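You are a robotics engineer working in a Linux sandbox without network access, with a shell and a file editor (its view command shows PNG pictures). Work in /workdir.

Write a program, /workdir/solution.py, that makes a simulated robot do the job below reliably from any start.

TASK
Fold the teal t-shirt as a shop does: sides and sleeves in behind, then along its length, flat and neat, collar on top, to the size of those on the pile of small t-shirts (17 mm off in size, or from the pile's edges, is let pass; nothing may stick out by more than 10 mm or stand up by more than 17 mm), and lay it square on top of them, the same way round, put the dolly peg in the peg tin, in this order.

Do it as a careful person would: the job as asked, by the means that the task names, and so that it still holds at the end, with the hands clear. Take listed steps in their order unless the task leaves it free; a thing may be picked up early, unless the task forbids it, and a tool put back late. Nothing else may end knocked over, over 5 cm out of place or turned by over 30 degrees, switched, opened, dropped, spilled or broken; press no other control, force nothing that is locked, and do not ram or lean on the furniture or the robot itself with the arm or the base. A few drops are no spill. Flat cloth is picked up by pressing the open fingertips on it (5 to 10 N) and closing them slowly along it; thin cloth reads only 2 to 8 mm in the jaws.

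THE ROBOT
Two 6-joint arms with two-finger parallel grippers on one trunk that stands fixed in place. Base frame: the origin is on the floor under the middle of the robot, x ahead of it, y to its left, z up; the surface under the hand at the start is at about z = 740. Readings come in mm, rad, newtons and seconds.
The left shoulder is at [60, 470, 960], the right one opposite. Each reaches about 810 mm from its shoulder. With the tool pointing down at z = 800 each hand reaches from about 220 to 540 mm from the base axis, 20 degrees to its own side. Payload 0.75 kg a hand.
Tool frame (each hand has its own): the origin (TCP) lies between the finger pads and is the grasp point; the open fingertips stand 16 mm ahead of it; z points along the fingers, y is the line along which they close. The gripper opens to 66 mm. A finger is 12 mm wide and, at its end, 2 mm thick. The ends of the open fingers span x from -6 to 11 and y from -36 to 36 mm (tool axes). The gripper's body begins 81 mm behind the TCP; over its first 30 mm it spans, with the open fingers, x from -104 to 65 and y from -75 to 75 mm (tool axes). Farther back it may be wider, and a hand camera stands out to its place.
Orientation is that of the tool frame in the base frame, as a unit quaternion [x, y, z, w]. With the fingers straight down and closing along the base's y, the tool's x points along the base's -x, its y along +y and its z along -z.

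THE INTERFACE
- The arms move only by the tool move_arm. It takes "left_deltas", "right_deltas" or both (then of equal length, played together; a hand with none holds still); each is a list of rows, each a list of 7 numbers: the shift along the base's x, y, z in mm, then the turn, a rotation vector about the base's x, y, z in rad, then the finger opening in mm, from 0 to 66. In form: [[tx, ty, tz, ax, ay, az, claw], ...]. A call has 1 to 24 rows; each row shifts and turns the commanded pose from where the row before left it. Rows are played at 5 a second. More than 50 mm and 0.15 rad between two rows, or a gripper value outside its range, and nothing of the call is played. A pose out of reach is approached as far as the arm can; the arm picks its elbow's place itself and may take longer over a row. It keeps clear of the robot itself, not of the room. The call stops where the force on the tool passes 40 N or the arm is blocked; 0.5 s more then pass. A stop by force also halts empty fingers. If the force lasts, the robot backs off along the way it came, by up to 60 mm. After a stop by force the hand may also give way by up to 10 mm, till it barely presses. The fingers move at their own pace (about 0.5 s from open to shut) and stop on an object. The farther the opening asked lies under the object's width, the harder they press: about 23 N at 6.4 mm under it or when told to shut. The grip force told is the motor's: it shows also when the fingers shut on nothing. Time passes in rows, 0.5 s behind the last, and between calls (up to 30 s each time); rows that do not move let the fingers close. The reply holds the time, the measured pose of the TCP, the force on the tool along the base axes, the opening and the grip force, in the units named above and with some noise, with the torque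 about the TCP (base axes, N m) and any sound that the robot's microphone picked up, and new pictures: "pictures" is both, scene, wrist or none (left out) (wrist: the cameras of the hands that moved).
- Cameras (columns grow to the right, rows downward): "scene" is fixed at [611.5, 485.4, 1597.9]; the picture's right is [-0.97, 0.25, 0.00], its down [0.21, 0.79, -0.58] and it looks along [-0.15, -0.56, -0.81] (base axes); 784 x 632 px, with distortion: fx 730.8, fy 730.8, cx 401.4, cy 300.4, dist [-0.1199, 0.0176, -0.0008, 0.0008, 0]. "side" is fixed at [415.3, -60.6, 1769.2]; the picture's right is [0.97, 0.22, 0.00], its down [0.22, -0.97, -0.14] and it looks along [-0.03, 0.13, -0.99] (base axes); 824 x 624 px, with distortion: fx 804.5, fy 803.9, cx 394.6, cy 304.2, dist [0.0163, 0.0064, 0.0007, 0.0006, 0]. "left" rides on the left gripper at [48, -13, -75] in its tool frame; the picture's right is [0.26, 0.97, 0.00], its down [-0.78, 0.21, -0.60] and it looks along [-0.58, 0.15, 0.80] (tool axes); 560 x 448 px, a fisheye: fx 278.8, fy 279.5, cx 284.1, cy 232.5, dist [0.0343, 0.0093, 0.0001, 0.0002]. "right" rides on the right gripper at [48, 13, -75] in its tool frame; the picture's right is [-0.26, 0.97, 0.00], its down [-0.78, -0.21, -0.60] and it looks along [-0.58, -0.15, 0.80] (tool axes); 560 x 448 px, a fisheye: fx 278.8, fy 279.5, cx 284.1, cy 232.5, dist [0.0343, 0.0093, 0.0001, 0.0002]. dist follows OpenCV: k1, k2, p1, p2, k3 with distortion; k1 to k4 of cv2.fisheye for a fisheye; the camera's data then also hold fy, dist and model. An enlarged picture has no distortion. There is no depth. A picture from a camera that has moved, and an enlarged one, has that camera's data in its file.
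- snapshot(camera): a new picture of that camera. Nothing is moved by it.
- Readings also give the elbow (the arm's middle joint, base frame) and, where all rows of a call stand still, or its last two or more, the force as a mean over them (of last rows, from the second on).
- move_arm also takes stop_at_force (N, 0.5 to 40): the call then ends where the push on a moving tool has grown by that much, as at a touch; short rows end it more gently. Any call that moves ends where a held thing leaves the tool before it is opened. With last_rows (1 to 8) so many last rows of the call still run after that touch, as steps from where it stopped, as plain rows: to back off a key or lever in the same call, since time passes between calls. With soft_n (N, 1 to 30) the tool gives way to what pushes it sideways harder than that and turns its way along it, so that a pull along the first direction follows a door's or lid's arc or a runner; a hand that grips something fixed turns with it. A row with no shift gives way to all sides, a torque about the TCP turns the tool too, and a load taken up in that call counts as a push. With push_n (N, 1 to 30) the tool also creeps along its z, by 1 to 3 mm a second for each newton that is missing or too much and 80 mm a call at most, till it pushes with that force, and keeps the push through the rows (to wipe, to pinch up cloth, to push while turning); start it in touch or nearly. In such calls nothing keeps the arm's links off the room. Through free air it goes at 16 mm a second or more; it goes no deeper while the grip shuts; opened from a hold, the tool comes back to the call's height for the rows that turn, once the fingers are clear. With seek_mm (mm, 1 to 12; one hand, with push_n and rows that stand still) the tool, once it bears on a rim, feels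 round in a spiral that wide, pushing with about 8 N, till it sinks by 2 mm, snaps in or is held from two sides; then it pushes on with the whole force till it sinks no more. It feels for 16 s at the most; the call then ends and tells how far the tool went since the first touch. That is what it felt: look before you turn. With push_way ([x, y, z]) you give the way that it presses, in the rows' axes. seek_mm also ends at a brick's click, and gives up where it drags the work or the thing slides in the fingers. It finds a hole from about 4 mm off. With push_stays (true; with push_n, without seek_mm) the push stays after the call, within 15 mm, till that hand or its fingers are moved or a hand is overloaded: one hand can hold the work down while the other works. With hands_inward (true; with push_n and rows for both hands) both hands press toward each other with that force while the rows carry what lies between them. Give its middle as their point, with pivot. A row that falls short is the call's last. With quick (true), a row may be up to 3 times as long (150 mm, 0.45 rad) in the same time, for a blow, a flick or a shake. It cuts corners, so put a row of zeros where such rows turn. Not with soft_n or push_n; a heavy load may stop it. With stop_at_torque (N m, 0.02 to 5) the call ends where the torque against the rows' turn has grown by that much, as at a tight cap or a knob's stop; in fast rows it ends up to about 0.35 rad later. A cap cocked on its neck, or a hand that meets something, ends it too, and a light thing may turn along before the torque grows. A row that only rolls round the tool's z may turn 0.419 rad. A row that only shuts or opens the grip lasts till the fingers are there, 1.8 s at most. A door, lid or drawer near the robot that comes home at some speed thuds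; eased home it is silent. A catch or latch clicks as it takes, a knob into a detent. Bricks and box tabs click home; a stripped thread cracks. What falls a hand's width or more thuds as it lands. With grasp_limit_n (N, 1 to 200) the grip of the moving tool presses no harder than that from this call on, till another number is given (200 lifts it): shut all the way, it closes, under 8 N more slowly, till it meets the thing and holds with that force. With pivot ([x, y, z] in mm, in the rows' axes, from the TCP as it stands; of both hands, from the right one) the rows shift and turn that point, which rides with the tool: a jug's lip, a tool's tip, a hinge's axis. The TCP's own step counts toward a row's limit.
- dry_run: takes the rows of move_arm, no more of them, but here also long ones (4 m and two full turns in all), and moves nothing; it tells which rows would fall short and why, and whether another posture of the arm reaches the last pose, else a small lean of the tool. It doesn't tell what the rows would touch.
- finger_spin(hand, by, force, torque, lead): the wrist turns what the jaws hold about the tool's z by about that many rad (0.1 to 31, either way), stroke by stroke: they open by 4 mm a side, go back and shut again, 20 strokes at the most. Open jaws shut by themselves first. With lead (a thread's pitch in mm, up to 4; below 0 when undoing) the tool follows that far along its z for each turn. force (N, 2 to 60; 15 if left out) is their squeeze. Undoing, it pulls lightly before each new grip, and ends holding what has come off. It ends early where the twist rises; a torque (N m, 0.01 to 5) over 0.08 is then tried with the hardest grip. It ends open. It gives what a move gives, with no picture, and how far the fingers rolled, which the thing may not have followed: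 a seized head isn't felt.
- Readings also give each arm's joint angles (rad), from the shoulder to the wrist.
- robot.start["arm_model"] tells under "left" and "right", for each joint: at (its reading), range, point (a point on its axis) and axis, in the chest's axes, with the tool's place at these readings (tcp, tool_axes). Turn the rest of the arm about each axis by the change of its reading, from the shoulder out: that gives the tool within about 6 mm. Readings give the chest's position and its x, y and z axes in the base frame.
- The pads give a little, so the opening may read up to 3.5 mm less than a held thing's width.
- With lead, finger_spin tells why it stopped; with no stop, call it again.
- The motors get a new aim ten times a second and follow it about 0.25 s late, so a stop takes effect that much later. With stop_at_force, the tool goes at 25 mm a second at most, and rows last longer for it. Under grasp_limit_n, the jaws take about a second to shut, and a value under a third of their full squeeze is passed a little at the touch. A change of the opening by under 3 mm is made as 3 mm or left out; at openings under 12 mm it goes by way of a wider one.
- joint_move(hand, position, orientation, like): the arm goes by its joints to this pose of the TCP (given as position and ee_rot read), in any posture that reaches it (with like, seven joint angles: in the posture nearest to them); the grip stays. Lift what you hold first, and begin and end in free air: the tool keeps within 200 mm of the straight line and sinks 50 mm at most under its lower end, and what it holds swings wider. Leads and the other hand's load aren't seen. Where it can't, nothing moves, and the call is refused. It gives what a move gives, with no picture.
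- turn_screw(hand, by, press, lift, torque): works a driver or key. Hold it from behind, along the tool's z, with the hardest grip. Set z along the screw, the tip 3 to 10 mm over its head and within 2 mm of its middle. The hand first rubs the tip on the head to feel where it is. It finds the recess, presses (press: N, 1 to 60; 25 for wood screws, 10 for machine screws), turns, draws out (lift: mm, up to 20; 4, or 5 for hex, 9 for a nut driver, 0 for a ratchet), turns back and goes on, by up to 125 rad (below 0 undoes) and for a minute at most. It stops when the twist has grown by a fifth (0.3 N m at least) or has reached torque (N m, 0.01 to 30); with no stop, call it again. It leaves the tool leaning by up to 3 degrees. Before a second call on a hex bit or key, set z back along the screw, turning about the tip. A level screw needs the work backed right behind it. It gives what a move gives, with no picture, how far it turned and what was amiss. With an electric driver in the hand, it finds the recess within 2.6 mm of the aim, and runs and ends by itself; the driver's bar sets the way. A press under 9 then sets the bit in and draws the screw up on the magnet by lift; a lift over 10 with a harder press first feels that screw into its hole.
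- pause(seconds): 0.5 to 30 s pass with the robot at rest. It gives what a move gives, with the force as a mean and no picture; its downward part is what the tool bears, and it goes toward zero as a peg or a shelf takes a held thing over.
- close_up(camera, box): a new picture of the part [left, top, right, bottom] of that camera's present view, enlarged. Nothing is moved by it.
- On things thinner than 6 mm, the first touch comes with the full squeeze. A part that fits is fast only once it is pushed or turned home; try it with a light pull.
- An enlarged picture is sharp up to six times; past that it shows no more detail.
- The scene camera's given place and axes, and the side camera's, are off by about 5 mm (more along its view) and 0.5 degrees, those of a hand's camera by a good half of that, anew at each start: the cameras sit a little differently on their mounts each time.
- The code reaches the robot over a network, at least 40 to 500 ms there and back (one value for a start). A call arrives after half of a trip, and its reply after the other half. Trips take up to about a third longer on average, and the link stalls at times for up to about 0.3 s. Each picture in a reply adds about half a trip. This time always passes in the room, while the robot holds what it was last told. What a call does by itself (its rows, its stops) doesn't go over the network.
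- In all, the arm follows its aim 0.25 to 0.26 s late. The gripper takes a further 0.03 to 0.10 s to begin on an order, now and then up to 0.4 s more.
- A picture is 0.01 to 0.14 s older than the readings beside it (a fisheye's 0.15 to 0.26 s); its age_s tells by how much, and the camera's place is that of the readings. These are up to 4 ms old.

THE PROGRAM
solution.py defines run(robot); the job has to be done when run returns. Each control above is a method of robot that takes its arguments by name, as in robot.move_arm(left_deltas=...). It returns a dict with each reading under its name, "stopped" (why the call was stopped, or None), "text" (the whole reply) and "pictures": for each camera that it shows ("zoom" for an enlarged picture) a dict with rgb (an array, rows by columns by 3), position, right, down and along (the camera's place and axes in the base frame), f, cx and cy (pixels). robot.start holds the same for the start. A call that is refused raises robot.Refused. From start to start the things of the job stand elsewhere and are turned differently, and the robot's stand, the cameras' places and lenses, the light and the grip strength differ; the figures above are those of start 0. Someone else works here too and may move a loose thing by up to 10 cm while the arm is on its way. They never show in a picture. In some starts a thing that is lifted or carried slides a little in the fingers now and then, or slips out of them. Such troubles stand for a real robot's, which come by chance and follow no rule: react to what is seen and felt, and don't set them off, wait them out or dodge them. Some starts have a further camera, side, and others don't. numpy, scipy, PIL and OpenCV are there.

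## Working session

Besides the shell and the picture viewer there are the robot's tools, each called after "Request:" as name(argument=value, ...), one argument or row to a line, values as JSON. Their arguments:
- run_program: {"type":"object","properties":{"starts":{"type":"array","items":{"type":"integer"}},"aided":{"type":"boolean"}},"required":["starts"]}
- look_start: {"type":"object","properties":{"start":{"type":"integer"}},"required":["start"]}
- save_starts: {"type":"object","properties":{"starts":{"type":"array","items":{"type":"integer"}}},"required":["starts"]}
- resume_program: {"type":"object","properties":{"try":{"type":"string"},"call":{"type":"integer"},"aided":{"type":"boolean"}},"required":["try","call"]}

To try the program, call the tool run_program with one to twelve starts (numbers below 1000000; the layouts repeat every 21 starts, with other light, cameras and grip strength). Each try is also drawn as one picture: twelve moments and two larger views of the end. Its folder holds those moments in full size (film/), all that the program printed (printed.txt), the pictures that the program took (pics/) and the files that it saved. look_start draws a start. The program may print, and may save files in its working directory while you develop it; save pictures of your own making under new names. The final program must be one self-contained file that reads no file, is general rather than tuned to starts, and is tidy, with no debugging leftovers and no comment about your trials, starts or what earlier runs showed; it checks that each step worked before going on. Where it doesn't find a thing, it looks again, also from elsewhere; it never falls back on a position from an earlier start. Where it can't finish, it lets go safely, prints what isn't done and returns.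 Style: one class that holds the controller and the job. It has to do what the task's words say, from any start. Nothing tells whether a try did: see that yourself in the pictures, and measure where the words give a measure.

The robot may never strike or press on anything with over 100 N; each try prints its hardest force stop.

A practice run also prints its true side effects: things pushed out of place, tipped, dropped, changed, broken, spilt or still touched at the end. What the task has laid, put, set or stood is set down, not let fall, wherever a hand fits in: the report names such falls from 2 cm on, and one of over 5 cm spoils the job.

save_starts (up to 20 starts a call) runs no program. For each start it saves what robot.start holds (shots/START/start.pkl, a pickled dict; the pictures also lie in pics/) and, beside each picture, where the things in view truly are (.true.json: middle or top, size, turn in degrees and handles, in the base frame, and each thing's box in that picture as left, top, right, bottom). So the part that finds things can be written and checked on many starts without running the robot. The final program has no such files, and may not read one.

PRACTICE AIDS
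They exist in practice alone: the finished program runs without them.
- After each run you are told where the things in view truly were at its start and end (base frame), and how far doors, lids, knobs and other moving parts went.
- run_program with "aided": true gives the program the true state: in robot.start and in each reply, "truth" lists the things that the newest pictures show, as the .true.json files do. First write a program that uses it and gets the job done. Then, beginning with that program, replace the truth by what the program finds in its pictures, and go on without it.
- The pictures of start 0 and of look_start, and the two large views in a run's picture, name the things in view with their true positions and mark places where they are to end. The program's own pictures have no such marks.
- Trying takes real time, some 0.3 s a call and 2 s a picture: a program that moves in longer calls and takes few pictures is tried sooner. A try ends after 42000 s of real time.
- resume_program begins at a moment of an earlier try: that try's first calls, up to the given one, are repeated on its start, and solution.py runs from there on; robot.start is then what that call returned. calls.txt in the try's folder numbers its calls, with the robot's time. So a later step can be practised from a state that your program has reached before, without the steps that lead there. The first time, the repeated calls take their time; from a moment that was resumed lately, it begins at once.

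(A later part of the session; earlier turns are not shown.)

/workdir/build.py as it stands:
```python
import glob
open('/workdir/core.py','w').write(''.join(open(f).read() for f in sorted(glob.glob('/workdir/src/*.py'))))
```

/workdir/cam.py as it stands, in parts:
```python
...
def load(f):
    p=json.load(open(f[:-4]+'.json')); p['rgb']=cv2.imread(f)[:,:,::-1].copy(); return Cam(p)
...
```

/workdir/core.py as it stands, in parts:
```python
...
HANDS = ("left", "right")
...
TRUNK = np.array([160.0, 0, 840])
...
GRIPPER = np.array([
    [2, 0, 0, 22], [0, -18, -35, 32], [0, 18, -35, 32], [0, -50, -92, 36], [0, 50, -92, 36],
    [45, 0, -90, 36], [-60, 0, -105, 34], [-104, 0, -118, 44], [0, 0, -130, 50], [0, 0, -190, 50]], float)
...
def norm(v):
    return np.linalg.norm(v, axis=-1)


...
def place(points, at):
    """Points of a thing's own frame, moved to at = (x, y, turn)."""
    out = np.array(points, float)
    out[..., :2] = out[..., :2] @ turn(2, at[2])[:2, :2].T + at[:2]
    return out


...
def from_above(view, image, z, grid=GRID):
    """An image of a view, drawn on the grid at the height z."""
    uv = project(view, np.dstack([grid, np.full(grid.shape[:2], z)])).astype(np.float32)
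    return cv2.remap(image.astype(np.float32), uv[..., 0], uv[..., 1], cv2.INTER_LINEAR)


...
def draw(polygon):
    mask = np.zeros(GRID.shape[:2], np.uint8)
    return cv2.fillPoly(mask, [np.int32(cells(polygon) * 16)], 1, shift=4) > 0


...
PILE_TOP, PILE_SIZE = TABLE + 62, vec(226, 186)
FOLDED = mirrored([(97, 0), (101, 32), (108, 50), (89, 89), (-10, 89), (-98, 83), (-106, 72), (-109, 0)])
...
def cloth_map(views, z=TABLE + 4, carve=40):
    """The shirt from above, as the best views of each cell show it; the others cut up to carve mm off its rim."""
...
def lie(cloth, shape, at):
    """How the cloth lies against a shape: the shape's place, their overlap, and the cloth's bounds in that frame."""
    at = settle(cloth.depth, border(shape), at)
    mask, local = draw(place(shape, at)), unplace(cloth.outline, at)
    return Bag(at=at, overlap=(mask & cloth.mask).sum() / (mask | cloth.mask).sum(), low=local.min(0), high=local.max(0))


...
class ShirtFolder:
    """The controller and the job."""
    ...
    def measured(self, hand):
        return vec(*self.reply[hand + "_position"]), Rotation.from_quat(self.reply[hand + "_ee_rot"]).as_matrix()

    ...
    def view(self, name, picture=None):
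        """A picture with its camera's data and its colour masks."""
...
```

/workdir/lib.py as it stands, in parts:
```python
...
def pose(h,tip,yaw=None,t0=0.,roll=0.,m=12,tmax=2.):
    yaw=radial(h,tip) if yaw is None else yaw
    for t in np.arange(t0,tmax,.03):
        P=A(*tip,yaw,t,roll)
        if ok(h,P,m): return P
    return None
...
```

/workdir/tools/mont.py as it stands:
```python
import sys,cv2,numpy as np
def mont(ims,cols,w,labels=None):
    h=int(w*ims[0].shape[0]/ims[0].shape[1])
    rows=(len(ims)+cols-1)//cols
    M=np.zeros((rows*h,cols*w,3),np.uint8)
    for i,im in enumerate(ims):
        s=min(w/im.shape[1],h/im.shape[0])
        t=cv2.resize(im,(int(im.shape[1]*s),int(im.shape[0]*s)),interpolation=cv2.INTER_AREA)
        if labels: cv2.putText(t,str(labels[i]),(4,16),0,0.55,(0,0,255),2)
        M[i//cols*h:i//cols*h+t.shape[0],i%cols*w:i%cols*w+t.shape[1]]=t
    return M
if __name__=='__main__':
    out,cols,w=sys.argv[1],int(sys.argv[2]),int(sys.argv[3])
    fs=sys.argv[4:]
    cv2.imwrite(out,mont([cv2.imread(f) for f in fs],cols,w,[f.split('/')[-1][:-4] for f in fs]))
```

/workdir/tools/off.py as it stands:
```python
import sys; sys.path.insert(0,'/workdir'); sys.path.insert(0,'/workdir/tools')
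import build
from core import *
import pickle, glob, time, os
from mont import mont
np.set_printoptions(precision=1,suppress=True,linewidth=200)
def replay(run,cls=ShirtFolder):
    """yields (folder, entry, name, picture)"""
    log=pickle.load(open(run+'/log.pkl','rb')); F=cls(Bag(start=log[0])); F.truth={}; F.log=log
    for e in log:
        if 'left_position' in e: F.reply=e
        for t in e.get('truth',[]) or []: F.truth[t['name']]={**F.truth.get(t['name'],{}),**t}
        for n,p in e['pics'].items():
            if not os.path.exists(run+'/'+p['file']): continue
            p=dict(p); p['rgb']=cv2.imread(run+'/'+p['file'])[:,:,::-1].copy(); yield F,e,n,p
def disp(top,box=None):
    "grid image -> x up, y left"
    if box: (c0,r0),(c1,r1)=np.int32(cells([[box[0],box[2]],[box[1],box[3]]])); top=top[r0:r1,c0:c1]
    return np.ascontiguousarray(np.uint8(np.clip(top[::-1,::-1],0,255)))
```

View /workdir/a.png

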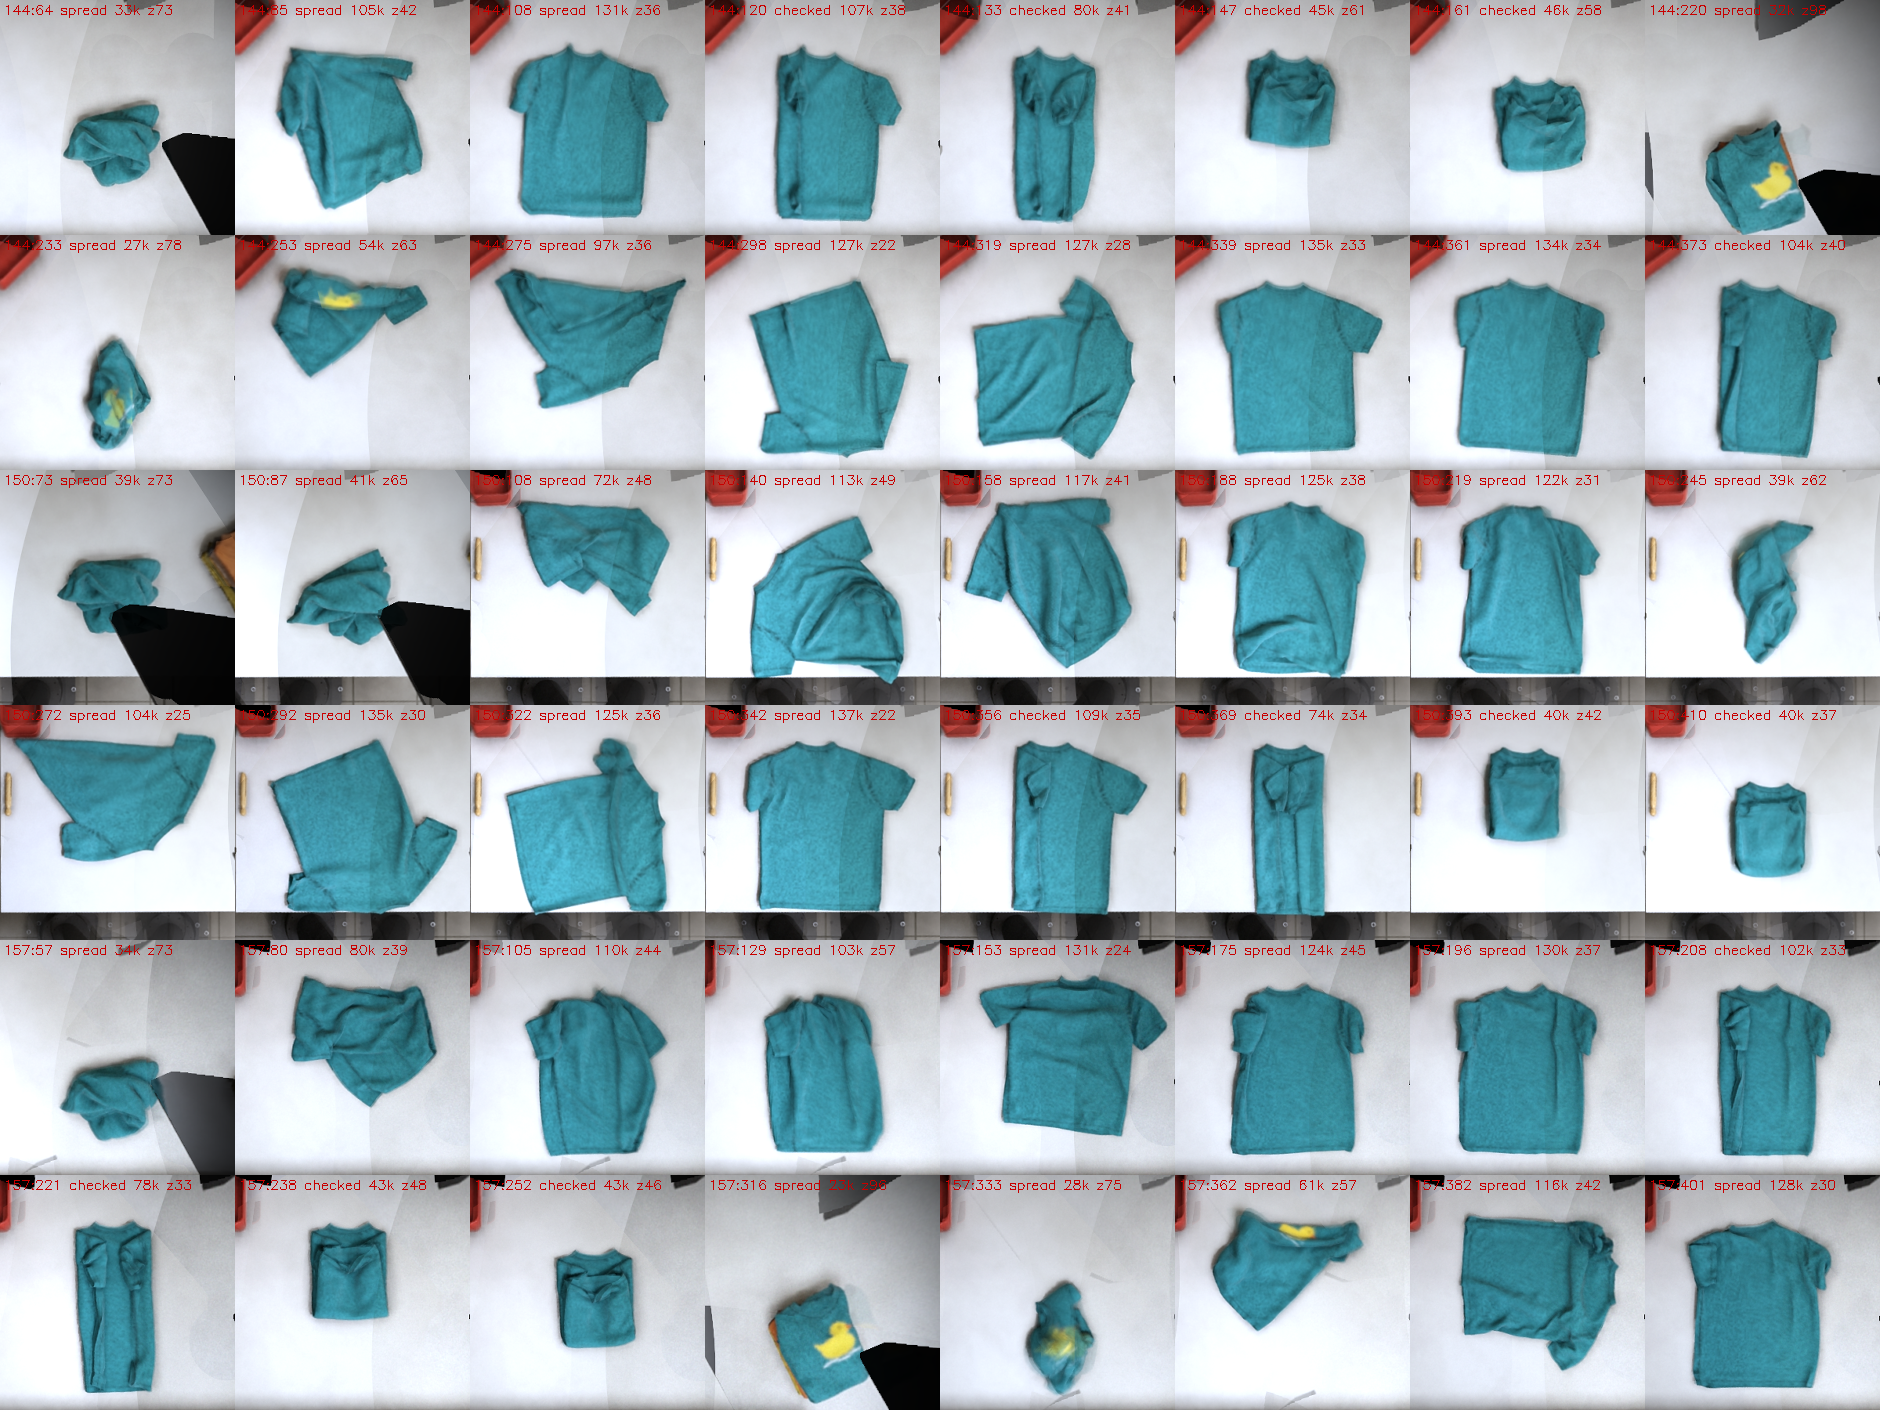

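View /workdir/b.png

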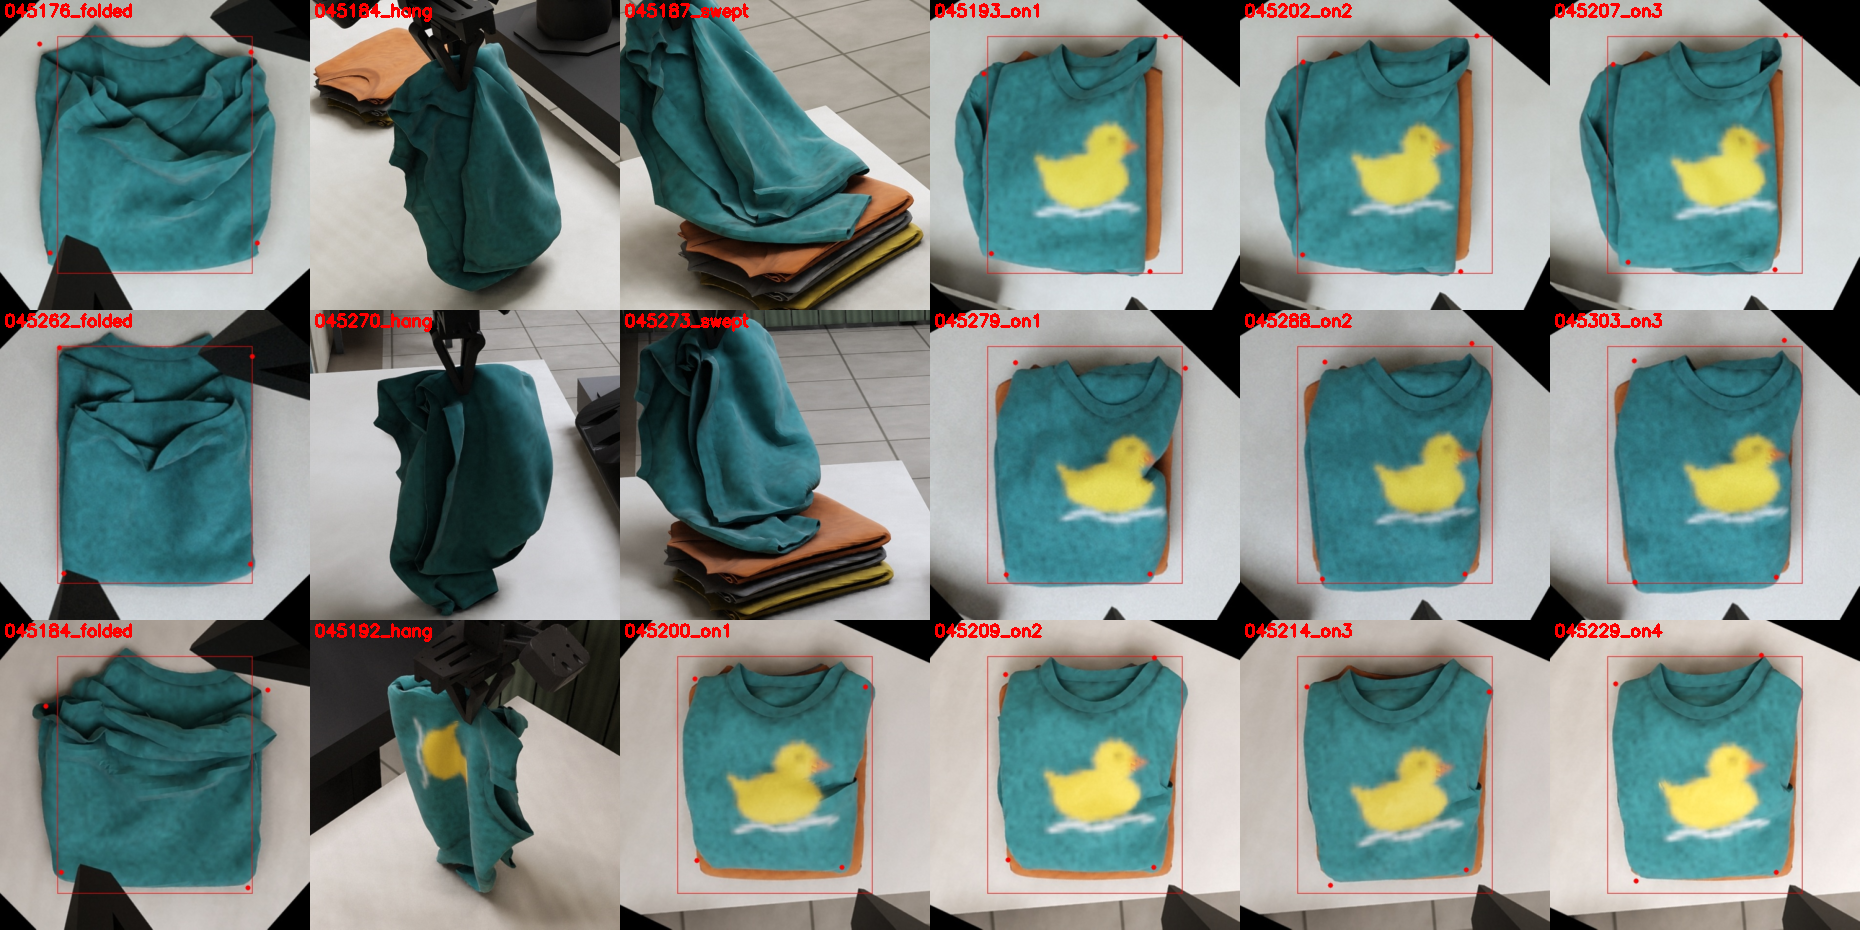

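```bash
cd /workdir; cat > tools/t4.py <<'EOF'
from off import *
np.set_printoptions(precision=2)
rows=[]
for r in sorted(glob.glob('runs/04[0-5]*')+glob.glob('runs/03[89]*')):
    try: log=pickle.load(open(r+'/log.pkl','rb'))
    except Exception: continue
    for e in log:
        if e['call'][0]!='move_arm': continue
        F=ShirtFolder.__new__(ShirtFolder); F.reply=e
        for h in HANDS:
            if h+'_deltas' not in e['call'][1]: continue
            tcp,axes=F.measured(h); b=np.maximum(tcp+GRIPPER[:,:3]@axes.T-TRUNK,0); c=np.hypot(b[:,0],b[:,2])-GRIPPER[:,3]
            hit=any(l.startswith(h+' hand out') and 'body' in l for l in e['text'].split('\n'))
            if hit or c.min()<32: rows.append((c.min(),hit,r[5:],e['n'],h,c.argmin(),(tcp+GRIPPER[c.argmin(),:3]@axes.T).round(),tcp.round(),e['arms'][h].pose[3:6]))
rows.sort(key=lambda x:x[0])
for x in rows:
    if x[1] or x[0]<24: print(f'{x[0]:.0f}',*x[1:])
print(len(rows))
EOF
python tools/t4.py | head -70
cat > tools/t5.py <<'EOF'
from off import *
ims=[]
for run,ns in(('runs/045_start157',(302,287)),('runs/045_start144',(206,))):
    for F,e,n,p in replay(run):
        if 'errors' in e: F.errors=e['errors']
        if e['n']==0: continue
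        if n not in F.white: F.view(n,p)
        if e['n'] in ns:
            v=F.view(n,p); pile=e['things']['pile']
            beside = draw(place(FOLDED * 2, pile)) & ~draw(place(FOLDED * 1.2, pile))
            c=cloth_map([v],PILE_TOP+14)
            print((from_above(v, v.masks.pile, PILE_TOP - 9)[beside] > 0.5).sum()*4,len(c.duck),lie(c,FOLDED,pile).overlap)
            im=v.rgb[:,:,::-1].copy(); im[v.masks.pile]=(255,0,255); ims.append(im)
cv2.imwrite('a.png',mont(ims,3,560))
EOF
rm -f a.png; python tools/t5.py
```

```text
-6 False 040_start123 114 left 3 [188. -37. 850.] [261. -39. 774.] [-0.75  0.55  0.  ]
-5 False 045_start144 127 left 3 [185. -39. 859.] [258. -42. 784.] [-0.75  0.55  0.  ]
-4 False 042_start137 115 left 3 [190. -66. 852.] [264. -66. 778.] [-0.76  0.52  0.  ]
-1 False 040_start123 127 left 7 [176.   9. 879.] [264.  56. 757.] [-2.5  0.1  0. ]
-1 False 040_start123 128 left 7 [176.   9. 880.] [264.  55. 758.] [-2.5  0.1  0. ]
-0 False 040_start105 111 left 5 [ 196. -101.  841.] [ 284. -133.  803.] [-0.34  0.66  0.  ]
-0 False 041_start105 111 left 5 [ 196. -101.  841.] [ 284. -133.  803.] [-0.34  0.66  0.  ]
1 False 040_start105 114 left 8 [ 204. -112.  864.] [ 287. -143.  768.] [-0.34  0.66  0.  ]
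1 False 041_start105 114 left 8 [ 204. -112.  864.] [ 287. -143.  768.] [-0.34  0.66  0.  ]
2 False 040_start105 116 left 8 [ 206. -112.  864.] [ 288. -145.  769.] [-0.34  0.66  0.  ]
2 False 041_start105 116 left 8 [ 206. -112.  864.] [ 288. -145.  769.] [-0.34  0.66  0.  ]
3 False 045_start146 252 left 7 [176.  -9. 884.] [257.  38. 758.] [-2.53  0.1   0.  ]
3 False 042_start126 280 left 7 [179.  32. 883.] [263.  83. 760.] [-2.56  0.1   0.  ]
3 False 045_start146 251 left 7 [177.  -9. 884.] [257.  40. 758.] [-2.53  0.1   0.  ]
4 False 042_start126 279 left 7 [180.  32. 883.] [263.  83. 760.] [-2.56  0.1   0.  ]
4 True 042_start137 113 left 5 [200. -88. 821.] [ 270. -130.  763.] [-0.5   0.42  0.  ]
4 False 042_start137 112 left 5 [200. -88. 821.] [ 270. -130.  763.] [-0.5   0.42  0.  ]
4 False 045_start146 250 left 7 [176.  -8. 885.] [257.  41. 760.] [-2.53  0.1   0.  ]
4 True 042_start137 114 left 5 [200. -88. 820.] [ 271. -131.  763.] [-0.6   0.49  0.  ]
5 True 040_start123 111 left 3 [ 201. -159.  842.] [ 270. -150.  764.] [-0.66  0.43  0.  ]
5 False 045_start147 116 left 5 [200.  -7. 846.] [276. -51. 796.] [-0.5   0.55  0.  ]
5 True 040_start123 112 left 3 [ 201. -159.  842.] [ 270. -150.  764.] [-0.75  0.5   0.  ]
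5 False 045_start144 345 left 7 [188.  60. 880.] [266. 119. 756.] [-2.31  0.1   0.  ]
5 False 042_start126 254 left 5 [197. -88. 858.] [ 277. -116.  804.] [-0.35  0.49  0.  ]
5 False 045_start144 344 left 7 [188.  60. 880.] [266. 119. 756.] [-2.31  0.1   0.  ]
5 False 045_start144 346 left 7 [189.  59. 880.] [267. 118. 756.] [-2.31  0.1   0.  ]
6 False 045_start145 115 left 5 [ 202. -101.  809.] [ 276. -146.  758.] [-0.51  0.54  0.  ]
6 True 045_start149 138 right 4 [202. 166. 831.] [277. 165. 758.] [0.73 0.56 0.  ]
6 False 045_start149 137 right 4 [202. 166. 831.] [277. 165. 758.] [0.73 0.56 0.  ]
6 False 045_start144 124 left 3 [ 202. -138.  845.] [ 266. -125.  764.] [-0.66  0.36  0.  ]
6 True 045_start144 126 left 3 [ 202. -139.  845.] [ 266. -126.  764.] [-0.75  0.43  0.  ]
6 True 045_start144 125 left 3 [ 202. -138.  845.] [ 266. -125.  764.] [-0.66  0.36  0.  ]
6 False 045_start145 117 left 5 [ 202. -103.  808.] [ 276. -149.  758.] [-0.51  0.54  0.  ]
6 False 045_start145 116 left 5 [ 202. -102.  808.] [ 277. -148.  758.] [-0.51  0.54  0.  ]
7 False 045_start146 237 left 3 [199. -71. 859.] [282. -70. 796.] [-0.59  0.79  0.  ]
7 False 045_start149 165 right 7 [173. -25. 889.] [246. -69. 757.] [2.53 0.18 0.  ]
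7 False 042_start126 383 left 7 [193. -78. 879.] [274. -15. 760.] [-2.45  0.07  0.  ]
7 True 045_start149 136 right 4 [203. 168. 835.] [275. 161. 759.] [0.66 0.54 0.  ]
7 False 045_start149 164 right 7 [173. -25. 890.] [246. -70. 757.] [2.53 0.18 0.  ]
7 True 040_start123 113 left 3 [ 203. -159.  842.] [ 272. -150.  764.] [-0.75  0.5   0.  ]
7 False 040_start105 117 left 5 [203.   4. 831.] [289. -38. 798.] [-0.41  0.73  0.  ]
7 False 041_start105 117 left 5 [203.   4. 831.] [289. -38. 798.] [-0.41  0.73  0.  ]
7 False 040_start125 250 left 5 [203. -71. 834.] [ 256. -114.  759.] [-0.66  0.24  0.  ]
8 False 042_start140 127 left 5 [204. -90. 821.] [ 276. -132.  765.] [-0.5   0.48  0.  ]
8 False 042_start126 384 left 7 [194. -78. 879.] [275. -16. 760.] [-2.45  0.07  0.  ]
8 False 040_start125 251 left 5 [204. -73. 833.] [ 256. -116.  758.] [-0.66  0.24  0.  ]
8 False 042_start141 101 right 5 [204.  45. 830.] [286.  91. 792.] [0.5  0.72 0.  ]
8 False 040_start121 172 right 7 [188. -67. 884.] [ 254. -136.  759.] [2.26 0.1  0.  ]
8 False 040_start107 148 right 7 [178. -23. 889.] [251. -68. 757.] [2.52 0.18 0.  ]
8 False 045_start145 118 left 3 [196. -67. 865.] [271. -73. 793.] [-0.75  0.66  0.  ]
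8 False 042_start140 129 left 5 [204. -92. 820.] [ 276. -135.  765.] [-0.5   0.48  0.  ]
8 False 042_start143 129 left 5 [204. -10. 841.] [284. -56. 799.] [-0.49  0.67  0.  ]
9 False 040_start107 124 right 4 [200.  87. 859.] [281.  86. 791.] [0.65 0.71 0.  ]
9 False 040_start125 252 left 5 [205. -76. 832.] [ 258. -120.  759.] [-0.66  0.24  0.  ]
9 False 040_start123 108 left 5 [200. -85. 860.] [ 262. -139.  801.] [-0.66  0.43  0.  ]
9 False 040_start124 152 left 7 [178.  -2. 889.] [250.  41. 756.] [-2.55  0.18  0.  ]
9 False 045_start149 139 right 4 [205. 157. 830.] [280. 161. 758.] [0.79 0.61 0.  ]
9 False 040_start107 149 right 7 [179. -23. 890.] [252. -66. 757.] [2.52 0.18 0.  ]
9 False 040_start121 173 right 7 [189. -65. 885.] [ 255. -134.  759.] [2.26 0.1  0.  ]
10 False 040_start124 151 left 7 [179.  -1. 890.] [249.  43. 756.] [-2.55  0.18  0.  ]
10 False 042_start141 126 right 7 [186. -21. 887.] [266. -66. 760.] [2.62 0.1  0.  ]
10 False 042_start140 130 left 5 [206.   7. 839.] [272. -56. 797.] [-0.74  0.67  0.  ]
10 False 040_start121 151 left 7 [185.  67. 888.] [251. 127. 758.] [-2.39  0.12  0.  ]
10 False 040_start124 150 left 7 [180.  -0. 890.] [249.  44. 756.] [-2.55  0.18  0.  ]
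10 False 045_start145 112 left 5 [ 205. -102.  851.] [ 279. -146.  799.] [-0.51  0.54  0.  ]
10 False 040_start121 152 left 7 [185.  66. 888.] [252. 125. 758.] [-2.39  0.12  0.  ]
10 False 045_start146 234 left 8 [ 217. -114.  861.] [ 288. -155.  761.] [-0.49  0.67  0.  ]
11 False 045_start146 235 left 8 [ 217. -114.  860.] [ 289. -157.  761.] [-0.49  0.67  0.  ]
11 False 040_start125 253 left 5 [207. -76. 832.] [ 259. -120.  759.] [-0.66  0.24  0.  ]
11 False 042_start126 257 left 5 [207. -94. 820.] [ 287. -124.  768.] [-0.35  0.49  0.  ]Traceback (most recent call last):
  File "/workdir/tools/t4.py", line 17, in <module>
    if x[1] or x[0]<24: print(f'{x[0]:.0f}',*x[1:])
                        ~~~~~^^^^^^^^^^^^^^^^^^^^^^
BrokenPipeError: [Errno 32] Broken pipe
Traceback (most recent call last):
  File "/workdir/tools/t5.py", line 7, in <module>
    if n not in F.white: F.view(n,p)
                         ~~~~~~^^^^^
  File "/workdir/core.py", line 738, in view
    self.orient(view, self.errors)
    ~~~~~~~~~~~^^^^^^^^^^^^^^^^^^^
  File "/workdir/core.py", line 759, in orient
    error, (position, axes) = errors[view.name], view.given
                              ~~~~~~^^^^^^^^^^^
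KeyError: 'zoom'
```

View /workdir/a.png

```text
The path /workdir/a.png does not exist. Please provide a valid path.
```

```bash
cd /workdir; sed -i "s/if e\['n'\]==0: continue/if e['n']==0 or n=='zoom': continue/" tools/t5.py; rm -f a.png; python tools/t5.py
cat > tools/t4.py <<'EOF'
from off import *
import re
np.set_printoptions(precision=2)
def R(rows):
    m=np.eye(3)
    for r in rows: m=Rotation.from_rotvec(r[3:6]).as_matrix()@m
    return m
def ang(a,b): return norm(Rotation.from_matrix(a@b.T).as_rotvec())
for r in sorted(glob.glob('runs/04[25]*')):
    log=[e for e in pickle.load(open(r+'/log.pkl','rb')) if e['call'][0] in('move_arm','joint_move')]
    for i,e in enumerate(log):
        m=re.search(r'(\w+) hand out of reach.*?row (\d+).*short by ([\d.]+) mm and ([\d.]+)',e['text'])
        if not m or 'out of reach' in log[i-1]['text']: continue
        for h in HANDS:
            if h+'_deltas' not in e['call'][1]: continue
            F=ShirtFolder.__new__(ShirtFolder)
            def meas(e): F.reply=e; return F.measured(h)
            n=next((x for x in log[i+1:] if h+'_deltas' in x['call'][1] or x['call'][0]=='joint_move'),None)
            if n is None or n['call'][0]!='move_arm' or 'out of reach' in n['text'] or n['stopped']: continue
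            rows=np.array(e['call'][1][h+'_deltas'])[:int(m[2])]; nr=np.array(n['call'][1][h+'_deltas'])
            p0,a0=meas(log[i-1]); p1,a1=meas(e); p2,a2=meas(n)
            asked=p0+rows[:,:3].sum(0),R(rows)@a0; base=p2-nr[:,:3].sum(0),R(nr).T@a2
            print(r[5:],e['n'],h,'SHORT' if h==m[1] else 'other',m[3],m[4],'base-asked',(base[0]-asked[0]).round(),f'{ang(base[1],asked[1]):.2f}','base-meas',(base[0]-p1).round(),f'{ang(base[1],a1):.2f}')
EOF
python tools/t4.py
```

```text
0 928 0.8940023436667732
0 0 0.7428631402183039
0 0 0.7494763301214914
042_start127 145 left SHORT 5.0 0.0 base-asked [-0.  1. -1.] 0.02 base-meas [ -1.  -0. -15.] 0.01
042_start127 145 right other 5.0 0.0 base-asked [ 0.  0. -7.] 0.01 base-meas [  1.  -1. -12.] 0.01
042_start127 183 left SHORT 10.0 0.017 base-asked [ 2.  3. 11.] 0.01 base-meas [ 4. -2.  9.] 0.03
042_start127 183 right other 10.0 0.017 base-asked [ 9.  1. 18.] 0.03 base-meas [ 9.  2. 21.] 0.04
042_start127 185 left SHORT 17.0 0.0 base-asked [-4. -0.  5.] 0.01 base-meas [ -5.  -0. -15.] 0.02
042_start139 92 left other 0.0 0.052 base-asked [14. 11. -9.] 0.08 base-meas [11. -3. -8.] 0.07
042_start139 92 right SHORT 0.0 0.052 base-asked [ 12.  -9. -24.] 0.05 base-meas [ 16. -17. -24.] 0.05
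042_start139 163 left other 12.0 0.105 base-asked [ -4.   3. -15.] 0.04 base-meas [-0. -0.  1.] 0.01
042_start139 163 right SHORT 12.0 0.105 base-asked [ -4.  -4. -23.] 0.09 base-meas [ 4.  6. 36.] 0.05
045_start149 136 left other 4.0 0.0 base-asked [ 6. -7. 16.] 0.04 base-meas [ 4. -7. 10.] 0.04
045_start149 136 right SHORT 4.0 0.0 base-asked [-3.  2. -6.] 0.01 base-meas [-1.  2. -6.] 0.01
045_start149 138 right SHORT 35.0 0.035 base-asked [ 3.  0. 23.] 0.02 base-meas [  1.  -5. -13.] 0.02
045_start160 166 left other 18.0 0.087 base-asked [ -2.  -1. -10.] 0.02 base-meas [ 2. -2.  4.] 0.01
045_start160 166 right SHORT 18.0 0.087 base-asked [-10.   0. -29.] 0.06 base-meas [ 3.  9. 35.] 0.05
045_start160 181 left other 19.0 0.105 base-asked [  8.  -7. -16.] 0.05 base-meas [  8.  -6. -16.] 0.04
045_start160 181 right SHORT 19.0 0.105 base-asked [  2.   4. -25.] 0.11 base-meas [12. 12. 17.] 0.09
045_start160 253 left other 0.0 0.07 base-asked [ 15.  16. -18.] 0.08 base-meas [ 11.  -1. -13.] 0.06
045_start160 253 right SHORT 0.0 0.07 base-asked [ 16. -11. -14.] 0.06 base-meas [ 27. -30. -16.] 0.05
045_start160 281 left other 0.0 0.052 base-asked [ 13.   7. -15.] 0.07 base-meas [ 11.  -2. -12.] 0.06
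045_start160 281 right SHORT 0.0 0.052 base-asked [ 12. -12. -25.] 0.06 base-meas [ 16. -20. -26.] 0.07
```

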